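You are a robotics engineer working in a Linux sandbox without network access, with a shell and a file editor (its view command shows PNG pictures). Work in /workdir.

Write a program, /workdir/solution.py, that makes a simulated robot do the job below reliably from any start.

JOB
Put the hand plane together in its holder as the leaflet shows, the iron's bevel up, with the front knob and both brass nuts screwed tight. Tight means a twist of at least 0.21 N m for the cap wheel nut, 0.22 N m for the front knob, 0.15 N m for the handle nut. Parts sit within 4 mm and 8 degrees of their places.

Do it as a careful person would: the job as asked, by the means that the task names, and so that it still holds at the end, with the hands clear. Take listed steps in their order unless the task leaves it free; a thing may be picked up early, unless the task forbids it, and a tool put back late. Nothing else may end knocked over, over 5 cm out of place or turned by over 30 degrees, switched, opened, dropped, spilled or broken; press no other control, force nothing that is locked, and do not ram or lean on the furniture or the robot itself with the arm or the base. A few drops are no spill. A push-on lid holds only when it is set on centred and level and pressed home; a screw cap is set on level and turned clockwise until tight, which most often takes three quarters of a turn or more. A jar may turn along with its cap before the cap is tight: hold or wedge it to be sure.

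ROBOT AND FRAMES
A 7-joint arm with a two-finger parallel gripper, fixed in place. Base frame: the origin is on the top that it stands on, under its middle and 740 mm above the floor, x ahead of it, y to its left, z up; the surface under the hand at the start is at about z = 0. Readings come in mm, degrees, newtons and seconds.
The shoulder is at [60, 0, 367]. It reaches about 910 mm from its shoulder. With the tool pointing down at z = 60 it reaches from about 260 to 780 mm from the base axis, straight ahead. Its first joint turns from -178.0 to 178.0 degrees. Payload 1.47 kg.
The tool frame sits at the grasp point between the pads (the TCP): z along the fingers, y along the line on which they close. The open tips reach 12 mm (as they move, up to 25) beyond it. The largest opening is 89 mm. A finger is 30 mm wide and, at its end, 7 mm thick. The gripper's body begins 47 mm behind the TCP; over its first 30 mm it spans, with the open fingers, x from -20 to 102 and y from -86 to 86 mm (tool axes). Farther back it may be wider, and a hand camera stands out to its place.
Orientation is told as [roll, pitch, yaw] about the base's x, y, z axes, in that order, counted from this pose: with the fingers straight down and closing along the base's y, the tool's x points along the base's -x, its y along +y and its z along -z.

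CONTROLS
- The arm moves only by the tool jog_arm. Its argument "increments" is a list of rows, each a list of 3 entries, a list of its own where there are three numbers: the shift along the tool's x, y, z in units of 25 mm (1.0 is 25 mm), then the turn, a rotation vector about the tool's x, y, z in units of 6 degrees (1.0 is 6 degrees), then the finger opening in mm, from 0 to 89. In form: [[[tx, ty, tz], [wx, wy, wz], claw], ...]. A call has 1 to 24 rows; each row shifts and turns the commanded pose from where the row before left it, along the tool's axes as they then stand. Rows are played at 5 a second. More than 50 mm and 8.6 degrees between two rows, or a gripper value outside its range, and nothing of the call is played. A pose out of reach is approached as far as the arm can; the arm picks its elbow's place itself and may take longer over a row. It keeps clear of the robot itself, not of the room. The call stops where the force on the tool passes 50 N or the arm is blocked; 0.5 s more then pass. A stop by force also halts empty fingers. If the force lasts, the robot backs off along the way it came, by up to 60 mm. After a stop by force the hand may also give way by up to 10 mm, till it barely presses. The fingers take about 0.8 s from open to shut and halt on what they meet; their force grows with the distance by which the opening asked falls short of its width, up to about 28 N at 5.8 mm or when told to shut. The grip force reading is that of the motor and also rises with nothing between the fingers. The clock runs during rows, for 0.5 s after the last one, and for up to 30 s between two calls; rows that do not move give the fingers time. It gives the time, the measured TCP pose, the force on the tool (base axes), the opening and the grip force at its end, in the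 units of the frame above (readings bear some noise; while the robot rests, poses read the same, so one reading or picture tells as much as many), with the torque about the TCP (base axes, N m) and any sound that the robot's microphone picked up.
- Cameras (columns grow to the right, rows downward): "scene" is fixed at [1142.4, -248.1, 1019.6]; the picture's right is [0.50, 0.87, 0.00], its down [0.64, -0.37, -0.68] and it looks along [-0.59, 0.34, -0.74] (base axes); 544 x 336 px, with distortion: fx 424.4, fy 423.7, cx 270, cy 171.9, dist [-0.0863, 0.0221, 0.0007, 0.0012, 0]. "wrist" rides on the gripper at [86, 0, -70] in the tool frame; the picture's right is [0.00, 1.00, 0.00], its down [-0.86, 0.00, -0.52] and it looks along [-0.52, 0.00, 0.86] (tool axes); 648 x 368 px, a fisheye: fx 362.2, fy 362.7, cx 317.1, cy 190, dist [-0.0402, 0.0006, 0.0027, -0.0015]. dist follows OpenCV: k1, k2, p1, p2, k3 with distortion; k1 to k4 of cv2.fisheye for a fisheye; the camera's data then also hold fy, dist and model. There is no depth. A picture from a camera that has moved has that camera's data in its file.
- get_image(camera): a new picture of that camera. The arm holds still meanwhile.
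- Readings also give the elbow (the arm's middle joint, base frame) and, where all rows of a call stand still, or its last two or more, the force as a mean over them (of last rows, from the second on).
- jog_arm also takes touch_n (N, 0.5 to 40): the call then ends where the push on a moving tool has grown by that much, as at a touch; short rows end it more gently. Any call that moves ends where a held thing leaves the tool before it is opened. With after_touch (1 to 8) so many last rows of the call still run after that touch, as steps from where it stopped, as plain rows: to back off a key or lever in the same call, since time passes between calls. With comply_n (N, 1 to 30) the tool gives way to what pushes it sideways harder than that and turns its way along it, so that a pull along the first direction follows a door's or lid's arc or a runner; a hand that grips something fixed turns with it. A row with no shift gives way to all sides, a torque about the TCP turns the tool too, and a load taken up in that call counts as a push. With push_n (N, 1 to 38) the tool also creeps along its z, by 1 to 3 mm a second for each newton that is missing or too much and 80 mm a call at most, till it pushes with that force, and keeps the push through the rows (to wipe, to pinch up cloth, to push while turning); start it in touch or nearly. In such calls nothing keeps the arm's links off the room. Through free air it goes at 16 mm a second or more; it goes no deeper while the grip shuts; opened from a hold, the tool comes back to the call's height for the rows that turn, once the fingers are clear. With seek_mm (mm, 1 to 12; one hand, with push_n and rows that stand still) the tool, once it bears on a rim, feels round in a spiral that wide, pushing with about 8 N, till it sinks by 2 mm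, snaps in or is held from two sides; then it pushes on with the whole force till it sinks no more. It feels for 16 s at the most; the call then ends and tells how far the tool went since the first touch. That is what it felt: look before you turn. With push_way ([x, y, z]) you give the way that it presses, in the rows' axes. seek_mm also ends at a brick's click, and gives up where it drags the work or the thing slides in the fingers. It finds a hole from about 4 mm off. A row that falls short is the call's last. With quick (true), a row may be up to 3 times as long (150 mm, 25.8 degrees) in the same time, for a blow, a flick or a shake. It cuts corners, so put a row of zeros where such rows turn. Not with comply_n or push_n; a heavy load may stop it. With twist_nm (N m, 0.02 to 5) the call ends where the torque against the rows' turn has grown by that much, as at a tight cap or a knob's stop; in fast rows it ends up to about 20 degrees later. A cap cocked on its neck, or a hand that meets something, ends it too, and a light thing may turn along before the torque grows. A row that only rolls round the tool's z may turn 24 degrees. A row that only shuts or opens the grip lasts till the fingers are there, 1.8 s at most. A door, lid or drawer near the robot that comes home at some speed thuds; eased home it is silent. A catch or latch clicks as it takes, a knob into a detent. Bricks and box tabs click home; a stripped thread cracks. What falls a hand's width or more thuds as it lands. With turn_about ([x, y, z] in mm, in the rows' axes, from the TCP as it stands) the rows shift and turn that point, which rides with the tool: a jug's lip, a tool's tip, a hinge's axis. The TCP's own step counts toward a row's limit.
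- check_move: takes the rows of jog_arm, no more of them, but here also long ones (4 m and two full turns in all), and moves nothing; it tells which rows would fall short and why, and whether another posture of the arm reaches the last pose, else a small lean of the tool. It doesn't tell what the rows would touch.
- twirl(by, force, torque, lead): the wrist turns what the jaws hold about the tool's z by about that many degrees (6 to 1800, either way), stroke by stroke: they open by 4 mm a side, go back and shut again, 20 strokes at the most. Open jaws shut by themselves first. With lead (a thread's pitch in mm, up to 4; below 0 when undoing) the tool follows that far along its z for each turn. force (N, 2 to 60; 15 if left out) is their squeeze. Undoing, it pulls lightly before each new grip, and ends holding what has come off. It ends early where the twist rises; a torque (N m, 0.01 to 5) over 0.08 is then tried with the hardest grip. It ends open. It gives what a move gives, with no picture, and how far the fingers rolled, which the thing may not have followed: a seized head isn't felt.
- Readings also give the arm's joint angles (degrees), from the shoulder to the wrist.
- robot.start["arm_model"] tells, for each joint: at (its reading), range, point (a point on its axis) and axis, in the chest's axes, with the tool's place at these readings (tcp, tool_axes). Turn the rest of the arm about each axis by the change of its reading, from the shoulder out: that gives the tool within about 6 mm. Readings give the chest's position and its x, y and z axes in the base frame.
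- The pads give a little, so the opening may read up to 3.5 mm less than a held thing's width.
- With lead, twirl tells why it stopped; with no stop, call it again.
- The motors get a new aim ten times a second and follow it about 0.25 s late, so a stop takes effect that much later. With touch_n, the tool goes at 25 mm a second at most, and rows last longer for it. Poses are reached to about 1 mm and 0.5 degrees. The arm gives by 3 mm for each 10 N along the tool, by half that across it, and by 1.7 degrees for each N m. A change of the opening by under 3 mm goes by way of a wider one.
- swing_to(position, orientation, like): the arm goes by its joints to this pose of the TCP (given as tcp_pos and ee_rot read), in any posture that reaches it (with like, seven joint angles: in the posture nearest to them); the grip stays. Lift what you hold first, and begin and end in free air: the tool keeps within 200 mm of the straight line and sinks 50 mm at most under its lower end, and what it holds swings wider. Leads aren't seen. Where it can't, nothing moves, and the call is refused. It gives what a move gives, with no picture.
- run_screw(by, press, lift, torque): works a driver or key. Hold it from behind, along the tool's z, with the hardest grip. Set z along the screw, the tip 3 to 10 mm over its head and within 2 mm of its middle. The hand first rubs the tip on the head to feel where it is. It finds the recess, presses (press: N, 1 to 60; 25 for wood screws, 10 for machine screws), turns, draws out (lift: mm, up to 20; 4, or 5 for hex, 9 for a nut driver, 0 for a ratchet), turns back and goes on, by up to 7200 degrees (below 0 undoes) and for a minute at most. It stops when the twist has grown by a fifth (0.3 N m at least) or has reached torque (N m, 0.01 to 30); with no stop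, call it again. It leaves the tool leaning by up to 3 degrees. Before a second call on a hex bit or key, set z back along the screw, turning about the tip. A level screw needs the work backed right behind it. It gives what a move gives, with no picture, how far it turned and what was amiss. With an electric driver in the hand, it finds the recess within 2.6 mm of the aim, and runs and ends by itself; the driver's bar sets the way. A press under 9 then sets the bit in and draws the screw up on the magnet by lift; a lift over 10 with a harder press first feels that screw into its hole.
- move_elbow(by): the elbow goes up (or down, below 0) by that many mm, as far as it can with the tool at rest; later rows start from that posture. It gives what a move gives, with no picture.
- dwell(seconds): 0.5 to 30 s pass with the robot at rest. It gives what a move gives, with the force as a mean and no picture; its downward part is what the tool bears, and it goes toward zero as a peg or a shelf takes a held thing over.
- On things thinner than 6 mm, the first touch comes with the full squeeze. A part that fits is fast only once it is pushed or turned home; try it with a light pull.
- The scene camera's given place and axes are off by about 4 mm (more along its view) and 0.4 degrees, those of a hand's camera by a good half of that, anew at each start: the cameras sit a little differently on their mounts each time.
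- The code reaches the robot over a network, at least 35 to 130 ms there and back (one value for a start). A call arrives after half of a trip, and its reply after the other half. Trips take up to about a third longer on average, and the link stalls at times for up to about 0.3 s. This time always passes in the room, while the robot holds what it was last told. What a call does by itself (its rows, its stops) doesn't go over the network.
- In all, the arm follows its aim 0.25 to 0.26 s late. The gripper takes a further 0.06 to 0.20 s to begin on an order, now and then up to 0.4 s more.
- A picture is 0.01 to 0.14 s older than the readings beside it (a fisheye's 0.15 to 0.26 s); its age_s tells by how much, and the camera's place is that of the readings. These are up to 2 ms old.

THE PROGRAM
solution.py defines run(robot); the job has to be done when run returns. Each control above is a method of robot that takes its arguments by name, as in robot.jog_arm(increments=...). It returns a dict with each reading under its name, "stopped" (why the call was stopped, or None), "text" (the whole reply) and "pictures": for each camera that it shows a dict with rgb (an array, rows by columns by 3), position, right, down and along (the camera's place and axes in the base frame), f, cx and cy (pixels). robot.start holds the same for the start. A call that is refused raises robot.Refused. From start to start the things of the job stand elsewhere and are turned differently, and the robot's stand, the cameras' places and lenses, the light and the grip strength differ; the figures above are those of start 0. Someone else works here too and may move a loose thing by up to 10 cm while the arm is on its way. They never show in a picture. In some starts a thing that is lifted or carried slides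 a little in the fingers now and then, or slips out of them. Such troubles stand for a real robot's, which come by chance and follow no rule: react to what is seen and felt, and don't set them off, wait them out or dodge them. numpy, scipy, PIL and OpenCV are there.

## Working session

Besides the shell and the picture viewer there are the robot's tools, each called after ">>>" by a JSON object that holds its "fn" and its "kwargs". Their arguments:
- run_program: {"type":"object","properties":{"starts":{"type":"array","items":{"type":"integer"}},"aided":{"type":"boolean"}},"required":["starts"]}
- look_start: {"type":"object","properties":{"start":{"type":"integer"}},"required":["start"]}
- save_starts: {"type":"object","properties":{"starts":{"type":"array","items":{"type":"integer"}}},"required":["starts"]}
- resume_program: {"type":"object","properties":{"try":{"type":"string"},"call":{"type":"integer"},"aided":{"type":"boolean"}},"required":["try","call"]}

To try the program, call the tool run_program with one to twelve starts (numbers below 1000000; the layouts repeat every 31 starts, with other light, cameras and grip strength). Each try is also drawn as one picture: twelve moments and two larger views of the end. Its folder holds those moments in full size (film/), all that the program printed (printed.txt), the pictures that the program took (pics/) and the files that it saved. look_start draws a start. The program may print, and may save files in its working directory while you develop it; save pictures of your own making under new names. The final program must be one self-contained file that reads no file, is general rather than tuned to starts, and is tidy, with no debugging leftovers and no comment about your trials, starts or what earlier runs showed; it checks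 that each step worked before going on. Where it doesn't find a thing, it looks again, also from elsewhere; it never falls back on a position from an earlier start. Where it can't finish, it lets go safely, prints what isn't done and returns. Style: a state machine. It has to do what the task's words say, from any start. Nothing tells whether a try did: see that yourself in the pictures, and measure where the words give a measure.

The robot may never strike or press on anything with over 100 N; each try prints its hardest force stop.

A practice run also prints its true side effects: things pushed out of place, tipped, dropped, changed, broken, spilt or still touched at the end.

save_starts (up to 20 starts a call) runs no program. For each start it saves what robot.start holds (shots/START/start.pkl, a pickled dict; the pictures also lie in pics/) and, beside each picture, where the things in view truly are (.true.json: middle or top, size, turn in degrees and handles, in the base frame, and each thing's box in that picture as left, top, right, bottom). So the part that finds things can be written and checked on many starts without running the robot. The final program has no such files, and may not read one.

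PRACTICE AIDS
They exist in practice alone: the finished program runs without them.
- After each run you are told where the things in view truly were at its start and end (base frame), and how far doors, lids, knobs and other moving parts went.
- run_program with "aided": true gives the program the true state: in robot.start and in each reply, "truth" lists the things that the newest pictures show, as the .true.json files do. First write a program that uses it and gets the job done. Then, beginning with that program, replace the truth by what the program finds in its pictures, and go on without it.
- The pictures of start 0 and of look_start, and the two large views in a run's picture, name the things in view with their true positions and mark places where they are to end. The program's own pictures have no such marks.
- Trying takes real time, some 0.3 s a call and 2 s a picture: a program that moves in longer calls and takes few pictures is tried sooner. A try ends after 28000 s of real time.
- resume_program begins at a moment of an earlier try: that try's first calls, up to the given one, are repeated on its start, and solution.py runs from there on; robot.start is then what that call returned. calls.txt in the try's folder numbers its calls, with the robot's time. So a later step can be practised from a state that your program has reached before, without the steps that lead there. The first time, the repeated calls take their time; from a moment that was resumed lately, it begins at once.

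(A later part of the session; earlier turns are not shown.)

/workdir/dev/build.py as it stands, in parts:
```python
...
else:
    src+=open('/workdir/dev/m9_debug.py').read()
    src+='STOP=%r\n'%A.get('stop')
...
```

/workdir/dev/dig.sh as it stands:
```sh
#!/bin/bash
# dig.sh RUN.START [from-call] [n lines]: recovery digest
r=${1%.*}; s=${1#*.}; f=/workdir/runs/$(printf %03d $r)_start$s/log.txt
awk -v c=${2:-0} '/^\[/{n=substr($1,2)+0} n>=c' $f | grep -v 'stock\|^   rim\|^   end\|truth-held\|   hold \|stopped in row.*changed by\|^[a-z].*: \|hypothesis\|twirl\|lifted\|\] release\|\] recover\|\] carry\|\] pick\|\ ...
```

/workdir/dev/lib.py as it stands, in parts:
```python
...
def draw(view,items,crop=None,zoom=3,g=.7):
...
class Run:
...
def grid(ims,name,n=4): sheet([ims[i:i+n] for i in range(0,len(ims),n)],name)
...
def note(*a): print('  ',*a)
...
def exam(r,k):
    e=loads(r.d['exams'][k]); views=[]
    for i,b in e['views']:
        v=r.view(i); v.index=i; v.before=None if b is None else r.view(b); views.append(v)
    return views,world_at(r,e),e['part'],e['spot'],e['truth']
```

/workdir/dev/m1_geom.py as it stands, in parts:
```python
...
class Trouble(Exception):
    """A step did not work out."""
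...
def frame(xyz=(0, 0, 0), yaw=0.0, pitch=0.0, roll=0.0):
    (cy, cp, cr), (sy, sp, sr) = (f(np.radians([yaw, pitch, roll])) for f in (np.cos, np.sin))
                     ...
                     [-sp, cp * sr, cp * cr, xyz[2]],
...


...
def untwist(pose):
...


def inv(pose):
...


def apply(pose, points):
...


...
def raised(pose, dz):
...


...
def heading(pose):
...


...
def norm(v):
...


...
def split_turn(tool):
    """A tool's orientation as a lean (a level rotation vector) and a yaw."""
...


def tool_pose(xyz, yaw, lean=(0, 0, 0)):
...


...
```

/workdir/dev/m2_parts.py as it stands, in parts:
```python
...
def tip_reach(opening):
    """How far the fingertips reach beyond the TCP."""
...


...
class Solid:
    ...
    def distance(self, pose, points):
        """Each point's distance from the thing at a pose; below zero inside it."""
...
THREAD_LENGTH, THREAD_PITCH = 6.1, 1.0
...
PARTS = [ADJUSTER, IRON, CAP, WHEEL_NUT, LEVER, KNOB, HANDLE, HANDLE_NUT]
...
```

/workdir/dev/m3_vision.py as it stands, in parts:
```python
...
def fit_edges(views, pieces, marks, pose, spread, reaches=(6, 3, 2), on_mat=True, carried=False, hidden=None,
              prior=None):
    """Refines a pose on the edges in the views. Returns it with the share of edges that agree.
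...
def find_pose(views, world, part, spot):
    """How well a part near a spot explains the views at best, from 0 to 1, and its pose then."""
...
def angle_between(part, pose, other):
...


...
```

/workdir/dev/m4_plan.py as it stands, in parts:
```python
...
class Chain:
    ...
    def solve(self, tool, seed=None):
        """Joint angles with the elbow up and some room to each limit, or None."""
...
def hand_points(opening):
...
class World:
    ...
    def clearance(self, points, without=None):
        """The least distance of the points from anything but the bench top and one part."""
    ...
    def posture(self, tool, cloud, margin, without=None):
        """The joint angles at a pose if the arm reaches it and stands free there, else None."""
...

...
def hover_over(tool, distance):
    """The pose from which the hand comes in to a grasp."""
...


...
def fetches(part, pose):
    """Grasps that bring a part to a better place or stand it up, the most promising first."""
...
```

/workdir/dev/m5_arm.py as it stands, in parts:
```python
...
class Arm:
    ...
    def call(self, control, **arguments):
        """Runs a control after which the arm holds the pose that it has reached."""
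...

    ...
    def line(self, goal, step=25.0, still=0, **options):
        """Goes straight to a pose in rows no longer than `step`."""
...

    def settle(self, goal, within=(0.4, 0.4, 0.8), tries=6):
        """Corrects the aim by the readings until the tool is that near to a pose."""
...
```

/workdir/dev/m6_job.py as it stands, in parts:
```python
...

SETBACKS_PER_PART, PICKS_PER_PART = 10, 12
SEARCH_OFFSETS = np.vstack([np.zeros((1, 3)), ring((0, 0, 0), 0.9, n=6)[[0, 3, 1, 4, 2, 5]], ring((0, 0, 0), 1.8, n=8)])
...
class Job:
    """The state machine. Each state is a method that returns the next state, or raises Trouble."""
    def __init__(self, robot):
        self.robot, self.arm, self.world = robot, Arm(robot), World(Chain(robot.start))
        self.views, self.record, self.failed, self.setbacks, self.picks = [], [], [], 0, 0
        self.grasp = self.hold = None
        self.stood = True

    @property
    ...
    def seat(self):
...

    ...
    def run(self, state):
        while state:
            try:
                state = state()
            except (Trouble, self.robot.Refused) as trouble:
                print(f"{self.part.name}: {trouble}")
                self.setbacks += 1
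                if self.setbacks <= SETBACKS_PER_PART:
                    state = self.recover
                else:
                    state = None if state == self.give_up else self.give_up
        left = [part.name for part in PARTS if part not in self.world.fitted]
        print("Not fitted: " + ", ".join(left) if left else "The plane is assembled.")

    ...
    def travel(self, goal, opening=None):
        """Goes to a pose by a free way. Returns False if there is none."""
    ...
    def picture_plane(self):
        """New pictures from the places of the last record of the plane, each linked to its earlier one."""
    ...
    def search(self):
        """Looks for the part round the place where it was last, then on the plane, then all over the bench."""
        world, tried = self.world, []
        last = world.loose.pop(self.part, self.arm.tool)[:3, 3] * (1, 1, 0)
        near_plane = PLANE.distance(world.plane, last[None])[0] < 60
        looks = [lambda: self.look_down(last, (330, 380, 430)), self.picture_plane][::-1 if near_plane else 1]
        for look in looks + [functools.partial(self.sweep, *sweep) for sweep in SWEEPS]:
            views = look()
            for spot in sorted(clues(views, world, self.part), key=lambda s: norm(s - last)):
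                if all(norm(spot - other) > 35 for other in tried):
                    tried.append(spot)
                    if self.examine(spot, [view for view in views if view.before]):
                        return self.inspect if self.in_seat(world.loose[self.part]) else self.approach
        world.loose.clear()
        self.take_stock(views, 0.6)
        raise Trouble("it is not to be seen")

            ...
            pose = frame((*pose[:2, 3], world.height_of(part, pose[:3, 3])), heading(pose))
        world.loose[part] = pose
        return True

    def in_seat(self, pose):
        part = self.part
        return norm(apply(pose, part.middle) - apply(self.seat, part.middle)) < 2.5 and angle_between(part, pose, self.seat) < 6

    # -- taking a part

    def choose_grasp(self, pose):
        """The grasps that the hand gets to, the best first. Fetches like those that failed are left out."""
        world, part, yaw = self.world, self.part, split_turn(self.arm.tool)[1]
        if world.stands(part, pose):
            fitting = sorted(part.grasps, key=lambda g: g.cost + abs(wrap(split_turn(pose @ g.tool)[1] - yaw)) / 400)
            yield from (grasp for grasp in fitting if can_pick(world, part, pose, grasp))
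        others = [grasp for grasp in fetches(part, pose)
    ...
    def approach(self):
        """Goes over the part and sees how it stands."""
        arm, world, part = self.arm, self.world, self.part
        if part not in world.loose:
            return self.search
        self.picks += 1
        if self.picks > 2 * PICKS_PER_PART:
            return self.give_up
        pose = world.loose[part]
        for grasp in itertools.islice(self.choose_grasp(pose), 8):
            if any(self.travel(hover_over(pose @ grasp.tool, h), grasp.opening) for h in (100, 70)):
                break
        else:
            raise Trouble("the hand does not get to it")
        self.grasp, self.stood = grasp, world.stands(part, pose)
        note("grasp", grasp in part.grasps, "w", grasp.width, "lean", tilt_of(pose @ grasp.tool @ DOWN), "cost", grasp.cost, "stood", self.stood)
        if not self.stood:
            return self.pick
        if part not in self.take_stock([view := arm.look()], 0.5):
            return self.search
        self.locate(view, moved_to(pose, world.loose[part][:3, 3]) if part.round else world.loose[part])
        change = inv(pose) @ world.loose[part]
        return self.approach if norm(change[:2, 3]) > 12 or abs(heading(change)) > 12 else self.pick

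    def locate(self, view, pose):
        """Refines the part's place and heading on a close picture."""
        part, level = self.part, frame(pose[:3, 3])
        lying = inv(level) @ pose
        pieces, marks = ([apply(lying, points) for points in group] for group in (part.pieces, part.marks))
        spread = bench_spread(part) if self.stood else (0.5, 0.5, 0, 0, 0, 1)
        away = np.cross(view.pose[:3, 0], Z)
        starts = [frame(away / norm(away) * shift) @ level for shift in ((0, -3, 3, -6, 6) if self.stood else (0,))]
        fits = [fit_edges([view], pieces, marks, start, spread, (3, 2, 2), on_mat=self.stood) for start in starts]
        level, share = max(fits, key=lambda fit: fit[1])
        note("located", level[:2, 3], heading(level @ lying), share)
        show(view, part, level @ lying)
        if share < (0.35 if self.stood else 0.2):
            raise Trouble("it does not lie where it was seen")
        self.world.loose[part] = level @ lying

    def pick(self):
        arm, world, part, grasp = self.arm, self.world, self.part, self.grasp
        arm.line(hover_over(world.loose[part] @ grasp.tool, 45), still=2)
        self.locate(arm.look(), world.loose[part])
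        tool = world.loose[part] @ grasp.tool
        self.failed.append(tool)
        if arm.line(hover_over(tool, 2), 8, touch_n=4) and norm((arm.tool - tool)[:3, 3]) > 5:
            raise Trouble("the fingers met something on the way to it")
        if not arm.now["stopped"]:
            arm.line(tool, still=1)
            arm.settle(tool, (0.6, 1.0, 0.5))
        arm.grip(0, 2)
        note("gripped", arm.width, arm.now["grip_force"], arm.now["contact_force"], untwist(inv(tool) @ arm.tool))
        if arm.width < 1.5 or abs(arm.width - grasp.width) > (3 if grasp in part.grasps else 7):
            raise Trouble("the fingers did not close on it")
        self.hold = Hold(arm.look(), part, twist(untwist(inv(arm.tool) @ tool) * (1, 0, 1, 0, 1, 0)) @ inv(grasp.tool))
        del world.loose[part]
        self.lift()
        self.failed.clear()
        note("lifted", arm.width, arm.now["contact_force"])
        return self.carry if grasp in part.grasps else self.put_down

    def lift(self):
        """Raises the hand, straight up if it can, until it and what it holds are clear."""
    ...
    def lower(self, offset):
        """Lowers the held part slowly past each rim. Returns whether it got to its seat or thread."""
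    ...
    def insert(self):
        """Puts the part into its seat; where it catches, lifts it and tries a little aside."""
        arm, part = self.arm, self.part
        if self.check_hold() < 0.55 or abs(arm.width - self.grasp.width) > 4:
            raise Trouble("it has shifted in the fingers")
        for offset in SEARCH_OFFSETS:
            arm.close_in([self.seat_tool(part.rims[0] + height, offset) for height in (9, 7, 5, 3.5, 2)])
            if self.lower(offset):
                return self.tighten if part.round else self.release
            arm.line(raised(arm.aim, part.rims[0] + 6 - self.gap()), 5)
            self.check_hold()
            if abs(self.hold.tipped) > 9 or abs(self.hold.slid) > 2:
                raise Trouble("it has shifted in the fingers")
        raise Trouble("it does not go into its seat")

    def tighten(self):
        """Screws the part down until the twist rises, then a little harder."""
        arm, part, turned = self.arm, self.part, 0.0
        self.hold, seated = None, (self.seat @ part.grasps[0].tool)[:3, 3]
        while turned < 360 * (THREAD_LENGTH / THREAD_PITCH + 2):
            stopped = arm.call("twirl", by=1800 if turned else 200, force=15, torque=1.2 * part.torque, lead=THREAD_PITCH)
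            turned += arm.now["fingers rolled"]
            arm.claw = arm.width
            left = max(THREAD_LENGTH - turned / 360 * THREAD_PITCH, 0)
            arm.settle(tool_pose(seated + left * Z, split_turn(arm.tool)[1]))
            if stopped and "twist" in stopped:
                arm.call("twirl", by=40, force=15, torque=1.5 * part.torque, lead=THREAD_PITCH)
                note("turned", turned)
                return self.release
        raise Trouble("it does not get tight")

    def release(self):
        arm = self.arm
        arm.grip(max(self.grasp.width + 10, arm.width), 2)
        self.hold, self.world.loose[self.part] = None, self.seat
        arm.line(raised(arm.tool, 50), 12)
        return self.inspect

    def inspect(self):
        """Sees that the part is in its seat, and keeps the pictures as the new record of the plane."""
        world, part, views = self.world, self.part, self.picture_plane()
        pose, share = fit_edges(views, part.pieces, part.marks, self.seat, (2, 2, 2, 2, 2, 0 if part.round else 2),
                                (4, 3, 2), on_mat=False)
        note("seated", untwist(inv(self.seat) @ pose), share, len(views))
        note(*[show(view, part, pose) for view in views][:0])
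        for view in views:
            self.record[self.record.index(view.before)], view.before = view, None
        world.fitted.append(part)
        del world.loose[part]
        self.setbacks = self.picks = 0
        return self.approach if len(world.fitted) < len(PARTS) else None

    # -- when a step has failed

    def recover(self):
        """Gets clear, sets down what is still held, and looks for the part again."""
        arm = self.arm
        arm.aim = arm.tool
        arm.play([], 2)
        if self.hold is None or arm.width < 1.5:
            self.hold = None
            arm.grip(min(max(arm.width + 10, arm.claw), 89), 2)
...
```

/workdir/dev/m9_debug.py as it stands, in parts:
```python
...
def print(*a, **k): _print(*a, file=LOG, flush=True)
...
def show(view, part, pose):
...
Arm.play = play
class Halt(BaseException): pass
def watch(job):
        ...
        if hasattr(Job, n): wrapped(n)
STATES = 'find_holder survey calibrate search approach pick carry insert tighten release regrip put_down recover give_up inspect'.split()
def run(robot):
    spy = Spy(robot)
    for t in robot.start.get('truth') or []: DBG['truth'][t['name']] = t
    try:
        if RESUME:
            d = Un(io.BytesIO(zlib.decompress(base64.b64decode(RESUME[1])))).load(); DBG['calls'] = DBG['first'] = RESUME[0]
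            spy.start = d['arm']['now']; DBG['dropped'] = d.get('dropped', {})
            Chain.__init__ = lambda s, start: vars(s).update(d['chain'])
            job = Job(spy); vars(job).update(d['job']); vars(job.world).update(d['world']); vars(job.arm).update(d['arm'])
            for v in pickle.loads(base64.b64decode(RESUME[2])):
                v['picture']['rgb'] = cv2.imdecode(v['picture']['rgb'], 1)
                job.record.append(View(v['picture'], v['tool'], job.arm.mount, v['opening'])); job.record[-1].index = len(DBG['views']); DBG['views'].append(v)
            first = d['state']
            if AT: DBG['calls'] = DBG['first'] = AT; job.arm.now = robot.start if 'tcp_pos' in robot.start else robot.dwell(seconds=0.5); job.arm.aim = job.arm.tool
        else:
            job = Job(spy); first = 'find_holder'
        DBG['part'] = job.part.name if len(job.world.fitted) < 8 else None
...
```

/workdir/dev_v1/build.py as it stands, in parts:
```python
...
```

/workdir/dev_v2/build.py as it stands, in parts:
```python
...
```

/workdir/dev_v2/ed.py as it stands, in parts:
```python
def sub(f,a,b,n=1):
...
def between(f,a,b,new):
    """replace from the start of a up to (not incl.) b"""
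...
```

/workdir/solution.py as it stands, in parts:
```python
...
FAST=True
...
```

```bash
cd /workdir/dev; cat > t13.py <<'E'
from lib import *
import collections
r=Run('23.18')
views,w,p,spot,t=exam(r,3); note=lambda *a:0
sc,pose=find_pose(views,w,p,spot)
print(sc,untwist(inv(w.plane)@pose),t)
F=fetches(p,pose); C=collections.Counter()
for g in F:
    tool,cloud=pose@g.tool,hand_points(g.opening)
    a=w.clearance(apply(tool,hand_points(g.width)),p)
    b=[w.clearance(apply(hover_over(tool,h),cloud),p) for h in (0,15,35,70)]
    q=[w.chain.solve(hover_over(tool,h)) is not None for h in (0,70)]
    c=min(p.distance(pose,apply(hover_over(tool,h),cloud)).min() for h in range(0,60,10))
    C[(a>0,min(b)>1,all(q),c>2)]+=1
    if C[(a>0,min(b)>1,all(q),c>2)]<4: print(g.opening,'%.1f'%g.cost,apply(g.tool,(0,0,23)).round(0),split_turn(tool)[0].round(0),'%.1f'%a,np.round(b,1),q,'%.1f'%c)
print(C)
ims=[draw(v,[(p.pieces,p.marks,pose,(255,0,0))],crop=500,zoom=2) for v in views]
grid(ims,'o',3)
E
python3 t13.py
```

```text
      hypothesis tilt 20 yaw -25 low -0.2 share 0.85 iou 0.94 [342.35 295.13  10.95]
      hypothesis tilt 20 yaw 154 low -1.2 share 0.43 iou 0.92 [342.9  294.84  10.77]
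      hypothesis tilt 160 yaw 155 low -0.3 share 0.53 iou 0.93 [342.41 295.11  10.83]
      hypothesis tilt 160 yaw -25 low -0.7 share 0.77 iou 0.92 [342.23 295.22  10.7 ]
0.8956818861089604 [-157.25  -54.05    8.7    19.52   -4.69  -25.1 ] {'name': 'plane iron', 'centre': [342.0, 295.0, 11.0], 'size': [106.0, 51.0, 5.0], 'yaw': -26.0, 'tilt': 19, 'foot_top_z': [0.0, 22.0]}
66 9.5 [-0.  0. -2.] [10. -5.  0.] -3.0 [-2.4 -2.  17.7 52.6] [True, True] 6.5
66 9.5 [-0.  0. -2.] [10. -5.  0.] -3.0 [-2.4 -2.  17.7 52.6] [True, True] 6.5
66 9.9 [20.  0. -2.] [10. -5.  0.] -2.2 [-2.5 -2.  17.7 52.6] [True, True] 6.5
66 9.9 [-20.   0.  -2.] [10. -5.  0.] -3.0 [ 1.3 12.  21.7 54.1] [True, True] 6.5
66 9.9 [-20.   0.  -2.] [10. -5.  0.] -3.0 [ 1.3  5.7 21.7 54.1] [True, True] 6.5
Counter({(np.False_, np.False_, True, np.True_): 56, (np.False_, np.True_, True, np.True_): 2})
(1006, 1509, 3)
```

View /workdir/pics/o.png

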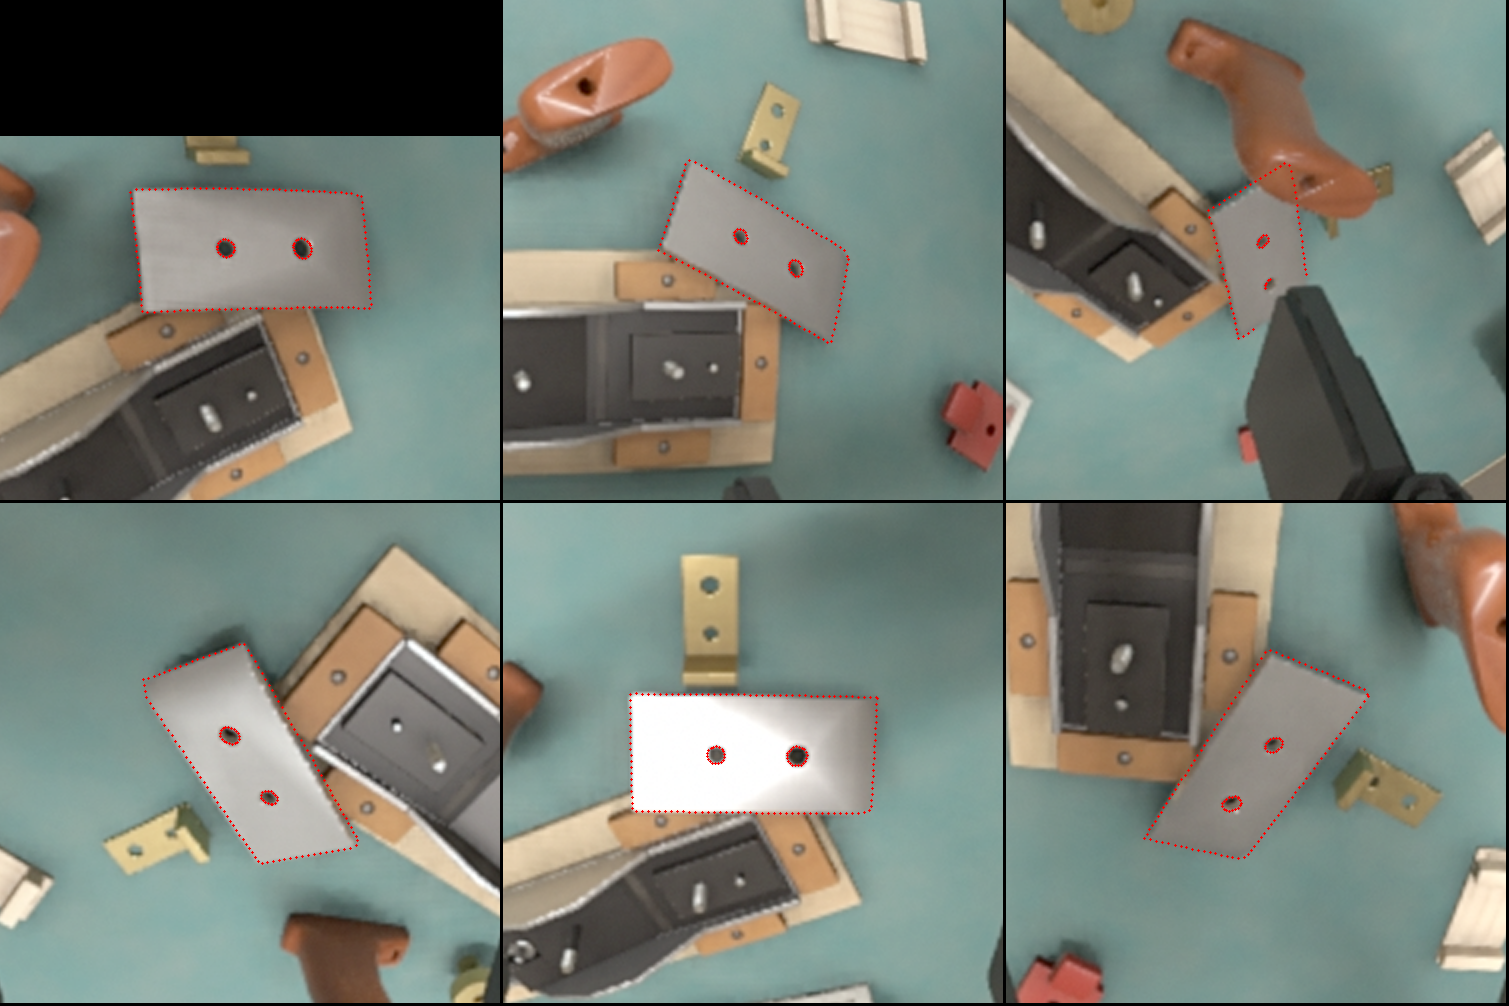

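```bash
cd /workdir/runs; ls -d */ | tr '\n' ' '; echo; for d in 022_* 023_*; do echo $d $(stat -c '%w | %y' $d/log.txt | cut -c12-19,47-57) $(grep END $d/log.txt); done; grep -h -B8 -A3 "left the tool" 022_*/log.txt | cut -c1-220 | head -70
```

```text
002_start1/ 004_start0/ 005_start0/ 006_start0/ 007_start1/ 008_start2/ 009_start2/ 010_start2/ 011_start2/ 012_start2/ 013_start2/ 014_start2/ 015_start2/ 016_start2/ 017_start2/ 018_start2/ 019_start0/ 019_start18/ 019_start23/ 019_start4/ 020_start18/ 021_start18/ 021_start23/ 021_start30/ 022_start0/ 022_start1/ 022_start10/ 022_start3/ 022_start4/ 022_start5/ 022_start6/ 022_start7/ 022_start8/ 022_start9/ 023_start18/ 023_start2/ 
022_start0 14:53:0222 14:59:21 END calls 284 t 436.6 pictures 73 cpu 22
022_start1 14:53:4222 14:58:45 END calls 223 t 397.6 pictures 67 cpu 56
022_start10 14:53:0322 15:00:46 END calls 398 t 573.4 pictures 110 cpu 32
022_start3 14:53:2422 15:01:14 END calls 370 t 588.3 pictures 96 cpu 40
022_start4 14:53:0122 15:00:12 END calls 327 t 501.5 pictures 81 cpu 25
022_start5 14:53:4122 15:00:12 END calls 303 t 472.4 pictures 76 cpu 23
022_start6 14:53:2522 14:56:07 END calls 101 t 178.8 pictures 28 cpu 41
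022_start7 14:53:0122 14:58:05 END calls 216 t 351.9 pictures 48 cpu 70
022_start8 14:53:2222 14:58:14 END calls 244 t 353.1 pictures 68 cpu 21
022_start9 14:53:2422 14:59:58 END calls 305 t 466.5 pictures 80 cpu 24
023_start18 15:18:2122 15:23:48 END calls 352 t 604.1 pictures 87 cpu 49
023_start2 15:18:2122 16:08:50 END calls 640 t 1814.2 pictures 116 cpu 2345
      truth lever cap [297.0, 351.0, 10.0] -11.0 12 [-14.0, 35.0]
   stock lever cap 0.94
   located [297.03 350.65] -10.77 0.87
[100 t=153 v28] pick lever cap
      truth lever cap [297.0, 351.0, 10.0] -11.0 12 [-14.0, 35.0]
   located [296.74 350.63] -10.44 0.81
   gripped 44.00 27.70 [-0.2, -0.4, 0.0] [0.28 0.42 0.2  0.2  0.2  0.06]
      truth lever cap [297.0, 351.0, 11.0] -11.0 12 [-14.0, 35.0]
    #112 stopped stopped in row 5: the held thing left the tool; the commanded pose is now the measured one
   TROUBLE pick lever cap it was lost in lifting
lever cap: it was lost in lifting
[112 t=168 v30] recover lever cap
--
   located [279.52 349.55] -14.27 0.89
[120 t=188 v32] pick lever cap
      truth lever cap [279.0, 350.0, 10.0] -15.0 12 [-14.0, 35.0]
   located [279.12 349.37] -14.22 0.78
   gripped 23.80 28.20 [-0.3, 0.4, 0.5] [ 0.13 -0.   -0.41 -0.07 -0.2  -0.32]
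      truth lever cap [279.0, 349.0, 10.0] -14.0 12 [-14.0, 35.0]
   lifted 23.80 [-0.18, -0.11, -1.41]
[133 t=204 v34] carry lever cap
    #134 stopped stopped in row 7: the held thing left the tool; the commanded pose is now the measured one
   TROUBLE carry lever cap the arm was stopped on its way: stopped in row 7: the held thing left the tool; the commanded pose is now the measured one
lever cap: the arm was stopped on its way: stopped in row 7: the held thing left the tool; the commanded pose is now the measured one
[134 t=206 v34] recover lever cap
[135 t=207 v34] search lever cap
      truth lever cap [352.0, 347.0, 27.0] 0.0 3 [8.0, 47.0]
--
   located [323.3  -53.18] 59.79 0.68
[255 t=349 v64] pick plane handle
      truth plane handle [324.0, -53.0, 50.0] 60.0 0 [0.0, 100.0]
   located [323.   -53.47] 59.69 0.70
   gripped 24.20 20.60 [0.6, -0.2, -1.1] [-0.66 -0.21 -0.89  0.3  -0.   -0.11]
      truth plane handle [323.0, -53.0, 50.0] 60.0 0 [0.0, 100.0]
   lifted 24.20 [-0.17, -0.25, -0.23]
[269 t=364 v66] carry plane handle
    #271 jog_arm {} t: 369.8 | tcp_pos: [332.5, 52.6, 251.9] | ee_rot: [0.3, 0.3, 135.9] | moment: [-0.01, 0.0, -0.03] | gripper_width: 0.1 | heard: thud | stopped in row 15: the held thing left the tool; the commanded p
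   TROUBLE carry plane handle the arm was stopped on its way: stopped in row 15: the held thing left the tool; the commanded pose is now the measured one
plane handle: the arm was stopped on its way: stopped in row 15: the held thing left the tool; the commanded pose is now the measured one
[271 t=370 v66] recover plane handle
[272 t=371 v66] search plane handle
      truth plane handle [272.0, -6.0, 12.0] 108.0 90 [0.0, 24.0]
--
   located [690.63 108.52] 0.00 0.98
[253 t=390 v67] pick handle nut
      truth handle nut [691.0, 108.0, 8.0] 100.0 0 [0.0, 15.0]
   located [690.78 108.27] 0.00 0.91
   gripped 20.90 28.10 [0.1, 0.4, 0.4] [ 0.52  0.45 -0.45  0.1   0.1  -0.1 ]
      truth handle nut [691.0, 108.0, 8.0] 100.0 0 [0.0, 15.0]
   lifted 20.90 [-0.12, 0.08, 0.01]
[261 t=400 v69] carry handle nut
    #263 stopped stopped in row 7: the held thing left the tool; the commanded pose is now the measured one
   TROUBLE carry handle nut the arm was stopped on its way: stopped in row 7: the held thing left the tool; the commanded pose is now the measured one
handle nut: the arm was stopped on its way: stopped in row 7: the held thing left the tool; the commanded pose is now the measured one
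[263 t=404 v69] recover handle nut
[264 t=405 v69] search handle nut
      truth handle nut [693.0, 108.0, 8.0] 97.0 0 [0.0, 15.0]
```

```bash
cd /workdir/runs; grep -h "turned\|twirl" 022_start[0-5]/log.txt | cut -c1-330 | head -30; ls 022_start3 | head -20
```

```text
   turned 100.00
   turned 100.00
   turned 100.00
   turned 100.00
   turned 100.00
   turned 100.00
   turned 100.00
   turned 100.00
   turned 100.00
   turned 100.00
   turned 100.00
   turned 100.00
calls.txt
dbg.pkl
film
film.png
log.txt
pics
printed.txt
solution.py
```

```bash
cd /workdir/dev; cp -r /workdir/dev /workdir/dev_v3 2>/dev/null; cat > e5.py <<'E'
from ed import *
open('/workdir/dev/m4_plan.py','a').write('''

def pushes(world, part, pose, length=60):
    """Straight pushes with shut fingers, as the tool's first and last pose; those that free a part most come first."""
    found, cloud = [], hand_points(0)
    for way in range(0, 360, 30):
        lane = frame(apply(pose, part.middle) * (1, 1, 0), way)
        points = apply(inv(lane) @ pose, part.skin)
        room = [world.clearance(apply(pose, part.cloud) + d * lane[:3, 0] + 3 * Z, part) for d in (15, 30, 45)]
        for height, yaw in itertools.product(np.arange(1.5, points[:, 2].max() - 1, 4), (90, -90, 0, 180)):
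            met = points[(np.abs(points[:, 1]) < 7) & (points[:, 2] > height + 1), 0]
            if len(met):
                first = lane @ tool_pose((met.min() - (12 if yaw % 180 else 20), 0, height + tip_reach(0)), yaw)
                found.append((height / 4 - min(room) - min(room[-1], 30) / 2, first, frame(length * lane[:3, 0]) @ first))
    for _, first, last in sorted(found, key=lambda f: f[0]):
        way_in = [raised(first, h) for h in (0, 20, 50)]
        if (all(part.distance(pose, apply(tool, cloud)).min() > 2 for tool in way_in)
                and all(world.posture(tool, cloud, 1, part) is not None for tool in way_in + list(np.linspace(first, last, 7)))):
            yield first, last
''')
f='m6_job.py'
sub(f,'SETBACKS_PER_PART, PICKS_PER_PART = 10, 12','SETBACKS_PER_PART, APPROACHES_PER_PART = 12, 30')
sub(f,'''        self.views, self.record, self.failed, self.setbacks, self.picks = [], [], [], 0, 0
        self.grasp = self.hold = None
        self.stood = True
''','''        self.views, self.record = [], []
        self.begin_part()

    def begin_part(self):
        self.grasp = self.hold = None
        self.failed, self.setbacks, self.approaches = [], 0, 0
        self.stood, self.tight, self.thread_left = True, False, THREAD_LENGTH
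''')
sub(f,'''            except (Trouble, self.robot.Refused) as trouble:''','''            except Exception as trouble:''')
sub(f,'''                        return self.inspect if self.in_seat(world.loose[self.part]) else self.approach
''','''                        return self.resume
''')
between(f,'    def in_seat(self, pose):','    # -- taking a part','''    def in_seat(self, pose, above=0.0):
        """Whether the part at this pose is in its seat, or at most that far straight above it."""
        off = apply(pose, self.part.middle) - apply(self.seat, self.part.middle)
        return norm(off - np.clip(off[2], 0, above) * Z) < 2.5 and angle_between(self.part, pose, self.seat) < 6

    def resume(self):
        """Goes on according to where the part was found."""
        pose = self.world.loose[self.part]
        if self.in_seat(pose) and (self.tight or not self.part.round):
            self.views = self.picture_plane()
            return self.book
        return self.regrip if self.part.round and self.in_seat(pose, THREAD_LENGTH) else self.approach

''')
sub(f,'''        self.picks += 1
        if self.picks > 2 * PICKS_PER_PART:
''','''        self.approaches += 1
        if self.approaches > APPROACHES_PER_PART:
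''')
sub(f,'''        else:
            raise Trouble("the hand does not get to it")
        self.grasp, self.stood''','''        else:
            return self.nudge
        self.grasp, self.stood''')
sub(f,'''    def locate(self, view, pose):''','''    def nudge(self):
        """Pushes a part that the fingers cannot take towards open room."""
        arm, world, part = self.arm, self.world, self.part
        for first, last in itertools.islice(pushes(world, part, world.loose[part]), 8):
            if self.travel(raised(first, 50), 0):
                break
        else:
            raise Trouble("the hand does not get to it")
        note("push", apply(inv(world.plane), first[:3, 3]), apply(inv(world.plane), last[:3, 3]))
        if arm.line(first, 5, touch_n=4):
            raise Trouble("the fingers met something on the way to it")
        arm.line(last, 3, touch_n=6)
        self.failed.clear()
        self.lift()
        return self.search

    def locate(self, view, pose):''')
sub(f,'''            if self.lower(offset):
                return self.tighten if part.round else self.release
''','''            if self.lower(offset):
                self.thread_left = THREAD_LENGTH
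                return self.tighten if part.round else self.release
''')
between(f,'    def tighten(self):','    def release(self):','''    def regrip(self):
        """Brings the open fingers round a part that sits on its thread."""
        arm, part = self.arm, self.part
        self.grasp = part.grasps[0]
        self.thread_left = np.clip((self.world.loose[part] - self.seat)[2, 3], 0, THREAD_LENGTH)
        tool = tool_pose((self.seat @ self.grasp.tool)[:3, 3] + self.thread_left * Z, heading(self.world.holder) + 90)
        if not self.travel(raised(tool, 60), self.grasp.opening):
            raise Trouble("there is no way to its seat")
        if arm.line(tool, 5, touch_n=6):
            raise Trouble("the fingers met something on the way to it")
        arm.settle(tool)
        return self.tighten

    def tighten(self):
        """Screws the part down until the twist rises, then a little harder."""
        arm, part, turned = self.arm, self.part, 0.0
        self.hold, self.world.loose[part] = None, self.seat
        while turned < 360 * (THREAD_LENGTH / THREAD_PITCH + 2):
            stopped = arm.call("twirl", by=1800 if turned else 200, force=15, torque=1.2 * part.torque, lead=THREAD_PITCH)
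            turned += max(arm.now["fingers rolled"], 60)
            arm.claw = arm.width
            left = max(self.thread_left - turned / 360 * THREAD_PITCH, 0)
            arm.settle(tool_pose((self.seat @ part.grasps[0].tool)[:3, 3] + left * Z, split_turn(arm.tool)[1]))
            if stopped and "twist" in stopped:
                arm.call("twirl", by=40, force=15, torque=1.5 * part.torque, lead=THREAD_PITCH)
                note("turned", turned)
                self.tight = True
                return self.release
        raise Trouble("it does not get tight")

''')
between(f,'    def inspect(self):','    # -- when a step','''    def inspect(self):
        """Sees that the part is in its seat."""
        part, self.views = self.part, self.picture_plane()
        pose, share = fit_edges(self.views, part.pieces, part.marks, self.seat,
                                (2, 2, 2, 2, 2, 0 if part.round else 2), (4, 3, 2), on_mat=False)
        note("seated", untwist(inv(self.seat) @ pose), share, len(self.views))
        note(*[show(view, part, pose) for view in self.views][:0])
        if share < 0.5 or not self.in_seat(pose):
            self.tight = self.tight and self.setbacks > 0
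            raise Trouble("it is not seen in its seat")
        return self.book

    def book(self):
        """Counts the part as fitted, and keeps the last pictures as the new record of the plane."""
        world = self.world
        for view in self.views:
            self.record[self.record.index(view.before)], view.before = view, None
        del world.loose[self.part]
        world.fitted.append(self.part)
        self.begin_part()
        return self.approach if len(world.fitted) < len(PARTS) else None

''')
sub(f,'''            self.tight = self.tight and self.setbacks > 0
''','')
sub(f,'''        del world.loose[part]
        self.lift()
''','''        self.tight = False
        del world.loose[part]
        self.lift()
''')
sub('m9_debug.py',"give_up inspect'","give_up inspect nudge resume'")
sub('m9_debug.py',"            job = Job(spy); vars(job).update(d['job'])","            job = Job(spy); d['job'].pop('picks', 0); vars(job).update(d['job'])")
sub('m9_debug.py',"class Halt(BaseException): pass","""_in_seat = Job.in_seat
Job.in_seat = lambda s, pose, above=0.0: _in_seat(s, pose, THREAD_LENGTH + 1 if FAST and s.part.round else above)
class Halt(BaseException): pass""")
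E
python3 e5.py; cat > t13.py <<'E'
from lib import *
r=Run('23.18')
views,w,p,spot,t=exam(r,3); note=lambda *a:0
sc,pose=find_pose(views,w,p,spot); t0=time.time()
for a,b in itertools.islice(pushes(w,p,pose),6): print(apply(inv(w.plane),a[:3,3]),apply(inv(w.plane),b[:3,3]),split_turn(a)[1],time.time()-t0)
E
python3 t13.py; grep -n "^\[" /workdir/runs/023_start18/log.txt | sed -n 18,50p | cut -c1-80
```

```text
      hypothesis tilt 20 yaw -25 low -0.2 share 0.85 iou 0.94 [342.35 295.13  10.95]
      hypothesis tilt 20 yaw 154 low -1.2 share 0.43 iou 0.92 [342.9  294.84  10.77]
      hypothesis tilt 160 yaw 155 low -0.3 share 0.53 iou 0.93 [342.41 295.11  10.83]
      hypothesis tilt 160 yaw -25 low -0.7 share 0.77 iou 0.92 [342.23 295.22  10.7 ]
[-87.6  -54.75  42.3 ] [-147.6   -54.77   42.3 ] -90.00000000000001 0.6045174598693848
[-87.6  -54.75  42.3 ] [-147.6   -54.77   42.3 ] 90.0 0.7110595703125
[-214.19  -22.15   34.3 ] [-162.22  -52.12   34.3 ] -120.00000000000001 1.673746109008789
[-221.12  -18.15   34.3 ] [-169.15  -48.12   34.3 ] -30.00000000000003 1.7590689659118652
[-221.12  -18.15   34.3 ] [-169.15  -48.12   34.3 ] 149.99999999999997 1.8481640815734863
[-157.63   -5.     42.3 ] [-157.6  -65.    42.3] -90.00000000000001 1.9492337703704834
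83:[140 t=271 v39] pick depth adjuster
88:[153 t=287 v41] carry depth adjuster
89:[154 t=290 v41] insert depth adjuster
112:[185 t=317 v49] recover depth adjuster
113:[187 t=321 v49] put_down depth adjuster
118:[194 t=332 v50] approach depth adjuster
123:[196 t=334 v51] pick depth adjuster
128:[205 t=346 v53] carry depth adjuster
129:[206 t=350 v53] insert depth adjuster
141:[219 t=362 v57] release depth adjuster
142:[221 t=365 v57] inspect depth adjuster
145:[234 t=385 v60] approach plane iron
150:[237 t=395 v61] pick plane iron
155:[246 t=407 v63] carry plane iron
158:[249 t=413 v63] recover plane iron
159:[251 t=415 v63] search plane iron
168:[275 t=459 v70] approach plane iron
170:[276 t=468 v70] pick plane iron
175:[284 t=478 v71] recover plane iron
176:[287 t=483 v71] search plane iron
185:[308 t=523 v78] approach plane iron
187:[309 t=532 v78] pick plane iron
192:[318 t=542 v79] recover plane iron
193:[321 t=547 v79] search plane iron
203:[344 t=589 v86] approach plane iron
205:[345 t=595 v86] pick plane iron
```

```bash
cd /workdir/dev
./build.py resume=23.18:275 fast drop=0.1,1 maxt=9
```

```text
built 1928 lines
```

>>> {"fn": "resume_program", "kwargs": {"try": "023_start18", "call": 275, "aided": true}}

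```text
start 18: the program ran to its end; ended at 1268 s after 449 calls; force stops 0; side effects: lp lever is still touched; picture: runs/024_start18/film.png
truly, at the start (base frame, mm): depth adjuster middle [467.0, 88.0, 10.0], turned -106.0 degrees; plane iron middle [263.0, 162.0, 16.0], turned -1.0 degrees; lever cap middle [183.0, 390.0, 10.0], turned -28.0 degrees; mouth lever middle [333.0, 232.0, 10.0], turned -115.0 degrees; plane handle middle [448.0, 235.0, 50.0], turned -156.0 degrees; cap wheel nut middle [525.0, 256.0, 14.0], turned -3.0 degrees; front knob middle [611.0, 237.0, 27.0], turned 21.0 degrees; handle nut middle [667.0, 263.0, 8.0], turned 43.0 degrees; iron rest middle [264.0, 162.0, 7.0], turned -1.0 degrees
truly, at the end (base frame, mm): depth adjuster middle [528.0, 350.0, 22.0], turned -1.0 degrees; plane iron middle [485.0, 351.0, 25.0], turned 0.0 degrees; lever cap middle [479.0, 349.0, 37.0], turned 0.0 degrees; mouth lever middle [444.0, 152.0, 367.0], turned -72.0 degrees; plane handle middle [448.0, 235.0, 50.0], turned -156.0 degrees; cap wheel nut middle [467.0, 350.0, 59.0], turned 130.0 degrees; front knob middle [611.0, 237.0, 27.0], turned 21.0 degrees; handle nut middle [667.0, 263.0, 8.0], turned 43.0 degrees; iron rest middle [264.0, 162.0, 7.0], turned -1.0 degrees; plane body middle [499.0, 350.0, 67.0], turned 0.0 degrees
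TROUBLE pick plane iron the fingers did not close on it ; END calls 724 t 1268.1 pictures 109 cpu 60 ; FITTED 4 troubles 1
```

```bash
cd /workdir/dev; ./dig.sh 24.18 0 140 150; tail -30 ../runs/024_start18/log.txt | cut -c1-200
```

```text
[275 t=0 v3] approach plane iron
[275 t=0 v3] nudge plane iron
   push [-87.6  -54.74  42.3 ] [-147.6   -54.77   42.3 ]
[279 t=475 v3] search plane iron
      truth plane iron [330.0, 292.0, 8.0] -28.0 12 [0.0, 16.0]
   examine [343.24 289.59  10.  ]
   found 0.87 3 4 5 6 7 8
[298 t=511 v9] resume plane iron
[298 t=511 v9] approach plane iron
   grasp False w 51 lean 12.50 cost 4.81 stood False
   located [330.33 292.02] -27.79 0.98
   gripped 0.10 18.70 [-3.1, -3.1, 8.7] [ 0.04  0.67 -3.34  0.   -0.19 -0.08]
   TROUBLE pick plane iron the fingers did not close on it
[309 t=533 v10] search plane iron
      truth plane iron [330.0, 288.0, 7.0] -32.0 11 [0.0, 15.0]
   examine [336.62 286.44  10.  ]
   found 0.88 10 11 12 13 14 15
[326 t=568 v16] resume plane iron
[326 t=568 v16] approach plane iron
   grasp False w 51 lean 11.10 cost 4.46 stood False
   located [330.78 288.14] -32.50 0.73
   gripped 51.20 27.40 [-1.5, -0.2, 2.1] [-0.33  0.23  0.49  0.5  -0.21 -0.02]
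      truth plane iron [331.0, 289.0, 8.0] -33.0 12 [0.0, 15.0]
[340 t=588 v18] put_down plane iron
   put down [-1.04 -0.88 -0.26 -0.1   0.09 -0.13] tilt 0.14 low 0.20
[347 t=600 v19] search plane iron
      truth plane iron [531.0, 92.0, 3.0] -33.0 0 [0.0, 5.0]
   examine [530.19  90.39  10.  ]
   found 0.89 20 21 22
[357 t=624 v23] resume plane iron
[357 t=624 v23] approach plane iron
   grasp True w 51 lean 0.00 cost 0.00 stood True
   located [530.83  92.6 ] -32.69 0.91
   located [530.76  92.5 ] -32.64 0.81
   gripped 51.10 27.50 [1.1, -1.0, 2.4] [ 0.83  0.41 -1.    0.    0.   -0.04]
      truth plane iron [530.0, 93.0, 3.0] -32.0 0 [0.0, 5.0]
[369 t=647 v26] insert plane iron
      truth plane iron [485.0, 351.0, 25.0] 0.0 12 [12.0, 39.0]
   seated [ 0.17  0.81  0.85  0.02 -0.02  0.46] 0.80 3
[393 t=681 v33] approach lever cap
   grasp True w 24 lean 6.00 cost 0.00 stood True
      truth lever cap [183.0, 390.0, 10.0] -28.0 12 [-14.0, 35.0]
   located [183.4  389.54] -27.64 0.98
   located [183.35 389.57] -27.58 0.99
   gripped 24.00 27.20 [0.3, -0.1, 0.5] [ 0.36  0.4  -0.09 -0.11 -0.    0.12]
   DROPPED at 3 of 7 [373.9 360.9  95.5] plane [-126.09   11.     95.5 ]
[411 t=708 v36] search lever cap
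      truth lever cap [316.0, 356.0, 15.0] -12.0 8 [-8.0, 38.0]
   examine [327.93 349.86  25.  ]
   found 0.90 36 37 38 39 40 41
[429 t=745 v42] resume lever cap
[429 t=745 v42] approach lever cap
   grasp False w 43.60 lean 3.09 cost 0.40 stood False
   located [316.53 356.01] -12.24 0.74
   gripped 43.90 27.90 [0.3, 0.5, 0.9] [ 0.39 -0.76  0.15 -0.01 -0.21  0.1 ]
      truth lever cap [316.0, 355.0, 15.0] -12.0 7 [-8.0, 38.0]
[443 t=768 v44] put_down lever cap
   put down [-0.08  1.22 -1.72 -0.19  0.14 -0.29] tilt 0.25 low 1.59
[450 t=780 v45] search lever cap
      truth lever cap [530.0, 116.0, 10.0] -12.0 12 [-14.0, 35.0]
   examine [526.85 116.86  10.  ]
   found 0.94 46 47 48
[463 t=812 v49] resume lever cap
[463 t=812 v49] approach lever cap
   grasp True w 24 lean 6.00 cost 0.00 stood True
   located [530.42 116.18] -12.03 0.97
   located [530.63 116.13] -12.10 0.99
   gripped 24.20 27.50 [-0.3, 0.1, -0.2] [-0.39 -0.37  0.24  0.21 -0.1  -0.1 ]
[480 t=839 v52] insert lever cap
      truth lever cap [479.0, 349.0, 37.0] 0.0 0 [20.0, 55.0]
   seated [-0.63 -0.41  0.91  0.06  0.18 -0.33] 0.82 3
[504 t=872 v58] approach cap wheel nut
   grasp True w 30 lean 0.00 cost 0.00 stood True
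      truth cap wheel nut [525.0, 256.0, 14.0] -3.0 0 [0.0, 28.0]
   located [525.41 256.38] 0.00 0.94
   located [525.11 256.11] 0.00 0.89
   gripped 29.60 27.90 [-0.8, -0.2, 0.5] [ 0.45 -0.6  -0.27  0.2   0.    0.2 ]
      truth cap wheel nut [525.0, 257.0, 14.0] -3.0 0 [0.0, 28.0]
   DROPPED at 3 of 10 [503.9 291.5 119.9] plane [  3.94 -58.33 119.9 ]
[520 t=892 v61] search cap wheel nut
      truth cap wheel nut [510.0, 269.0, 12.0] -28.0 65 [-12.0, 37.0]
   examine [508.23 266.25  10.  ]
   found 0.90 61 62 63 64 65 66
[540 t=926 v67] resume cap wheel nut
[540 t=926 v67] approach cap wheel nut
   grasp False w 29 lean 33.23 cost 6.70 stood False
   located [510.87 281.26] -19.16 0.81
   gripped 29.60 27.80 [0.1, 0.4, 1.3] [ 0.35  0.57  0.31 -0.15  0.01 -0.13]
      truth cap wheel nut [510.0, 269.0, 12.0] -28.0 65 [-13.0, 37.0]
[552 t=947 v69] put_down cap wheel nut
   put down [-0.57 -0.04  0.06 -0.09 -0.25  0.02] tilt 0.26 low 0.39
[560 t=959 v70] search cap wheel nut
      truth cap wheel nut [529.0, 116.0, 14.0] -98.0 0 [0.0, 28.0]
   examine [531.69 119.29  10.  ]
   found 0.83 71 72 73
[571 t=986 v74] resume cap wheel nut
[571 t=986 v74] approach cap wheel nut
   grasp False w 29 lean 40.00 cost 26.67 stood False
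   located [529.95 115.18] -99.30 0.35
   gripped 29.80 27.50 [-0.1, 1.2, 0.0] [-0.2  -0.24 -0.22  0.11 -0.1  -0.1 ]
[582 t=1009 v76] put_down cap wheel nut
   put down [-0.72  1.49  0.32  0.19 -0.   -0.05] tilt 77.15 low 0.52
[590 t=1026 v77] search cap wheel nut
      truth cap wheel nut [509.0, 131.0, 12.0] -114.0 65 [-11.0, 36.0]
   examine [512.52 131.35  10.  ]
   found 0.85 78 79 80
[602 t=1058 v81] resume cap wheel nut
[602 t=1058 v81] approach cap wheel nut
   grasp False w 29 lean 0.00 cost 2.19 stood False
   located [498.96 138.3 ] 169.44 0.78
   gripped 29.20 27.90 [0.2, 0.7, -0.1] [-0.57  0.2   0.79  0.2   0.1  -0.18]
      truth cap wheel nut [509.0, 131.0, 12.0] -114.0 65 [-11.0, 35.0]
[616 t=1076 v83] put_down cap wheel nut
   put down [ 0.74  0.84 -0.12 -0.2   0.01  0.06] tilt 7.26 low 0.63
[624 t=1093 v84] search cap wheel nut
      truth cap wheel nut [529.0, 114.0, 14.0] -70.0 0 [0.0, 28.0]
   examine [531.61 118.21  10.  ]
   found 0.93 85 86 87
[638 t=1124 v88] resume cap wheel nut
[638 t=1124 v88] approach cap wheel nut
   grasp True w 30 lean 0.00 cost 0.00 stood True
   located [528.86 114.21] -5.34 0.92
   located [529.1  114.09] -5.34 0.85
   gripped 30.00 28.00 [0.6, 0.7, -0.8] [ 0.21 -0.05  0.43  0.1  -0.1   0.16]
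[653 t=1145 v91] insert cap wheel nut
   turned 100.00
      truth cap wheel nut [467.0, 350.0, 59.0] 130.0 0 [45.0, 73.0]
   seated [-0.3   0.76  5.51  0.7   0.08 -0.  ] 0.84 3
[679 t=1188 v97] approach mouth lever
   grasp True w 22 lean 0.00 cost 0.00 stood True
      truth mouth lever [330.0, 229.0, 10.0] -120.0 0 [0.0, 20.0]
   located [329.57 228.8 ] -120.49 1.00
   located [329.54 228.41] -120.53 0.99
   gripped 22.10 28.10 [0.0, 0.1, 0.4] [ 0.54 -0.61 -0.29 -0.1   0.2  -0.13]
      truth mouth lever [330.0, 229.0, 10.0] -121.0 0 [0.0, 20.0]
   DROPPED at 7 of 16 [353.4 294.7  73. ] plane [-146.56  -55.21   73.  ]
[693 t=1208 v100] search mouth lever
      truth mouth lever [359.0, 288.0, 16.0] -78.0 0 [6.0, 26.0]
   examine [359.9  290.56  10.  ]
   found 0.88 100 101 102 103 104 105
   hold 0.00 0.65 match 0.90 width 6.10 gap 34.07
Traceback (most recent call last):
  File "solution.py", line 1874, in g
    try: return f(self)
                ~^^^^^^
  File "solution.py", line 1619, in put_down
    if self.travel(raised(tool, 30)):
       ~~~~~~~~~~~^^^^^^^^^^^^^^^^^^
  File "solution.py", line 1318, in travel
    self.unwind()
    ~~~~~~~~~~~^^
  File "solution.py", line 1309, in unwind
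    arm.call("swing_to", position=high[:3, 3].tolist(), orientation=[0.0, 0.0, float(wrap(way + 90))],
    ~~~~~~~~^^^^^^^^^^^^^^^^^^^^^^^^^^^^^^^^^^^^^^^^^^^^^^^^^^^^^^^^^^^^^^^^^^^^^^^^^^^^^^^^^^^^^^^^^^
  File "solution.py", line 1183, in call
    self.now = getattr(self.robot, control)(**arguments)
               ~~~~~~~~~~~~~~~~~~~~~~~~~~~~^^^^^^^^^^^^^
  File "solution.py", line 1807, in f
    o = getattr(s.r, n)(**k)
Refused: it found no way there; nothing moved

END calls 724 t 1268.1 pictures 109 cpu 60
FITTED 4 troubles 1
```

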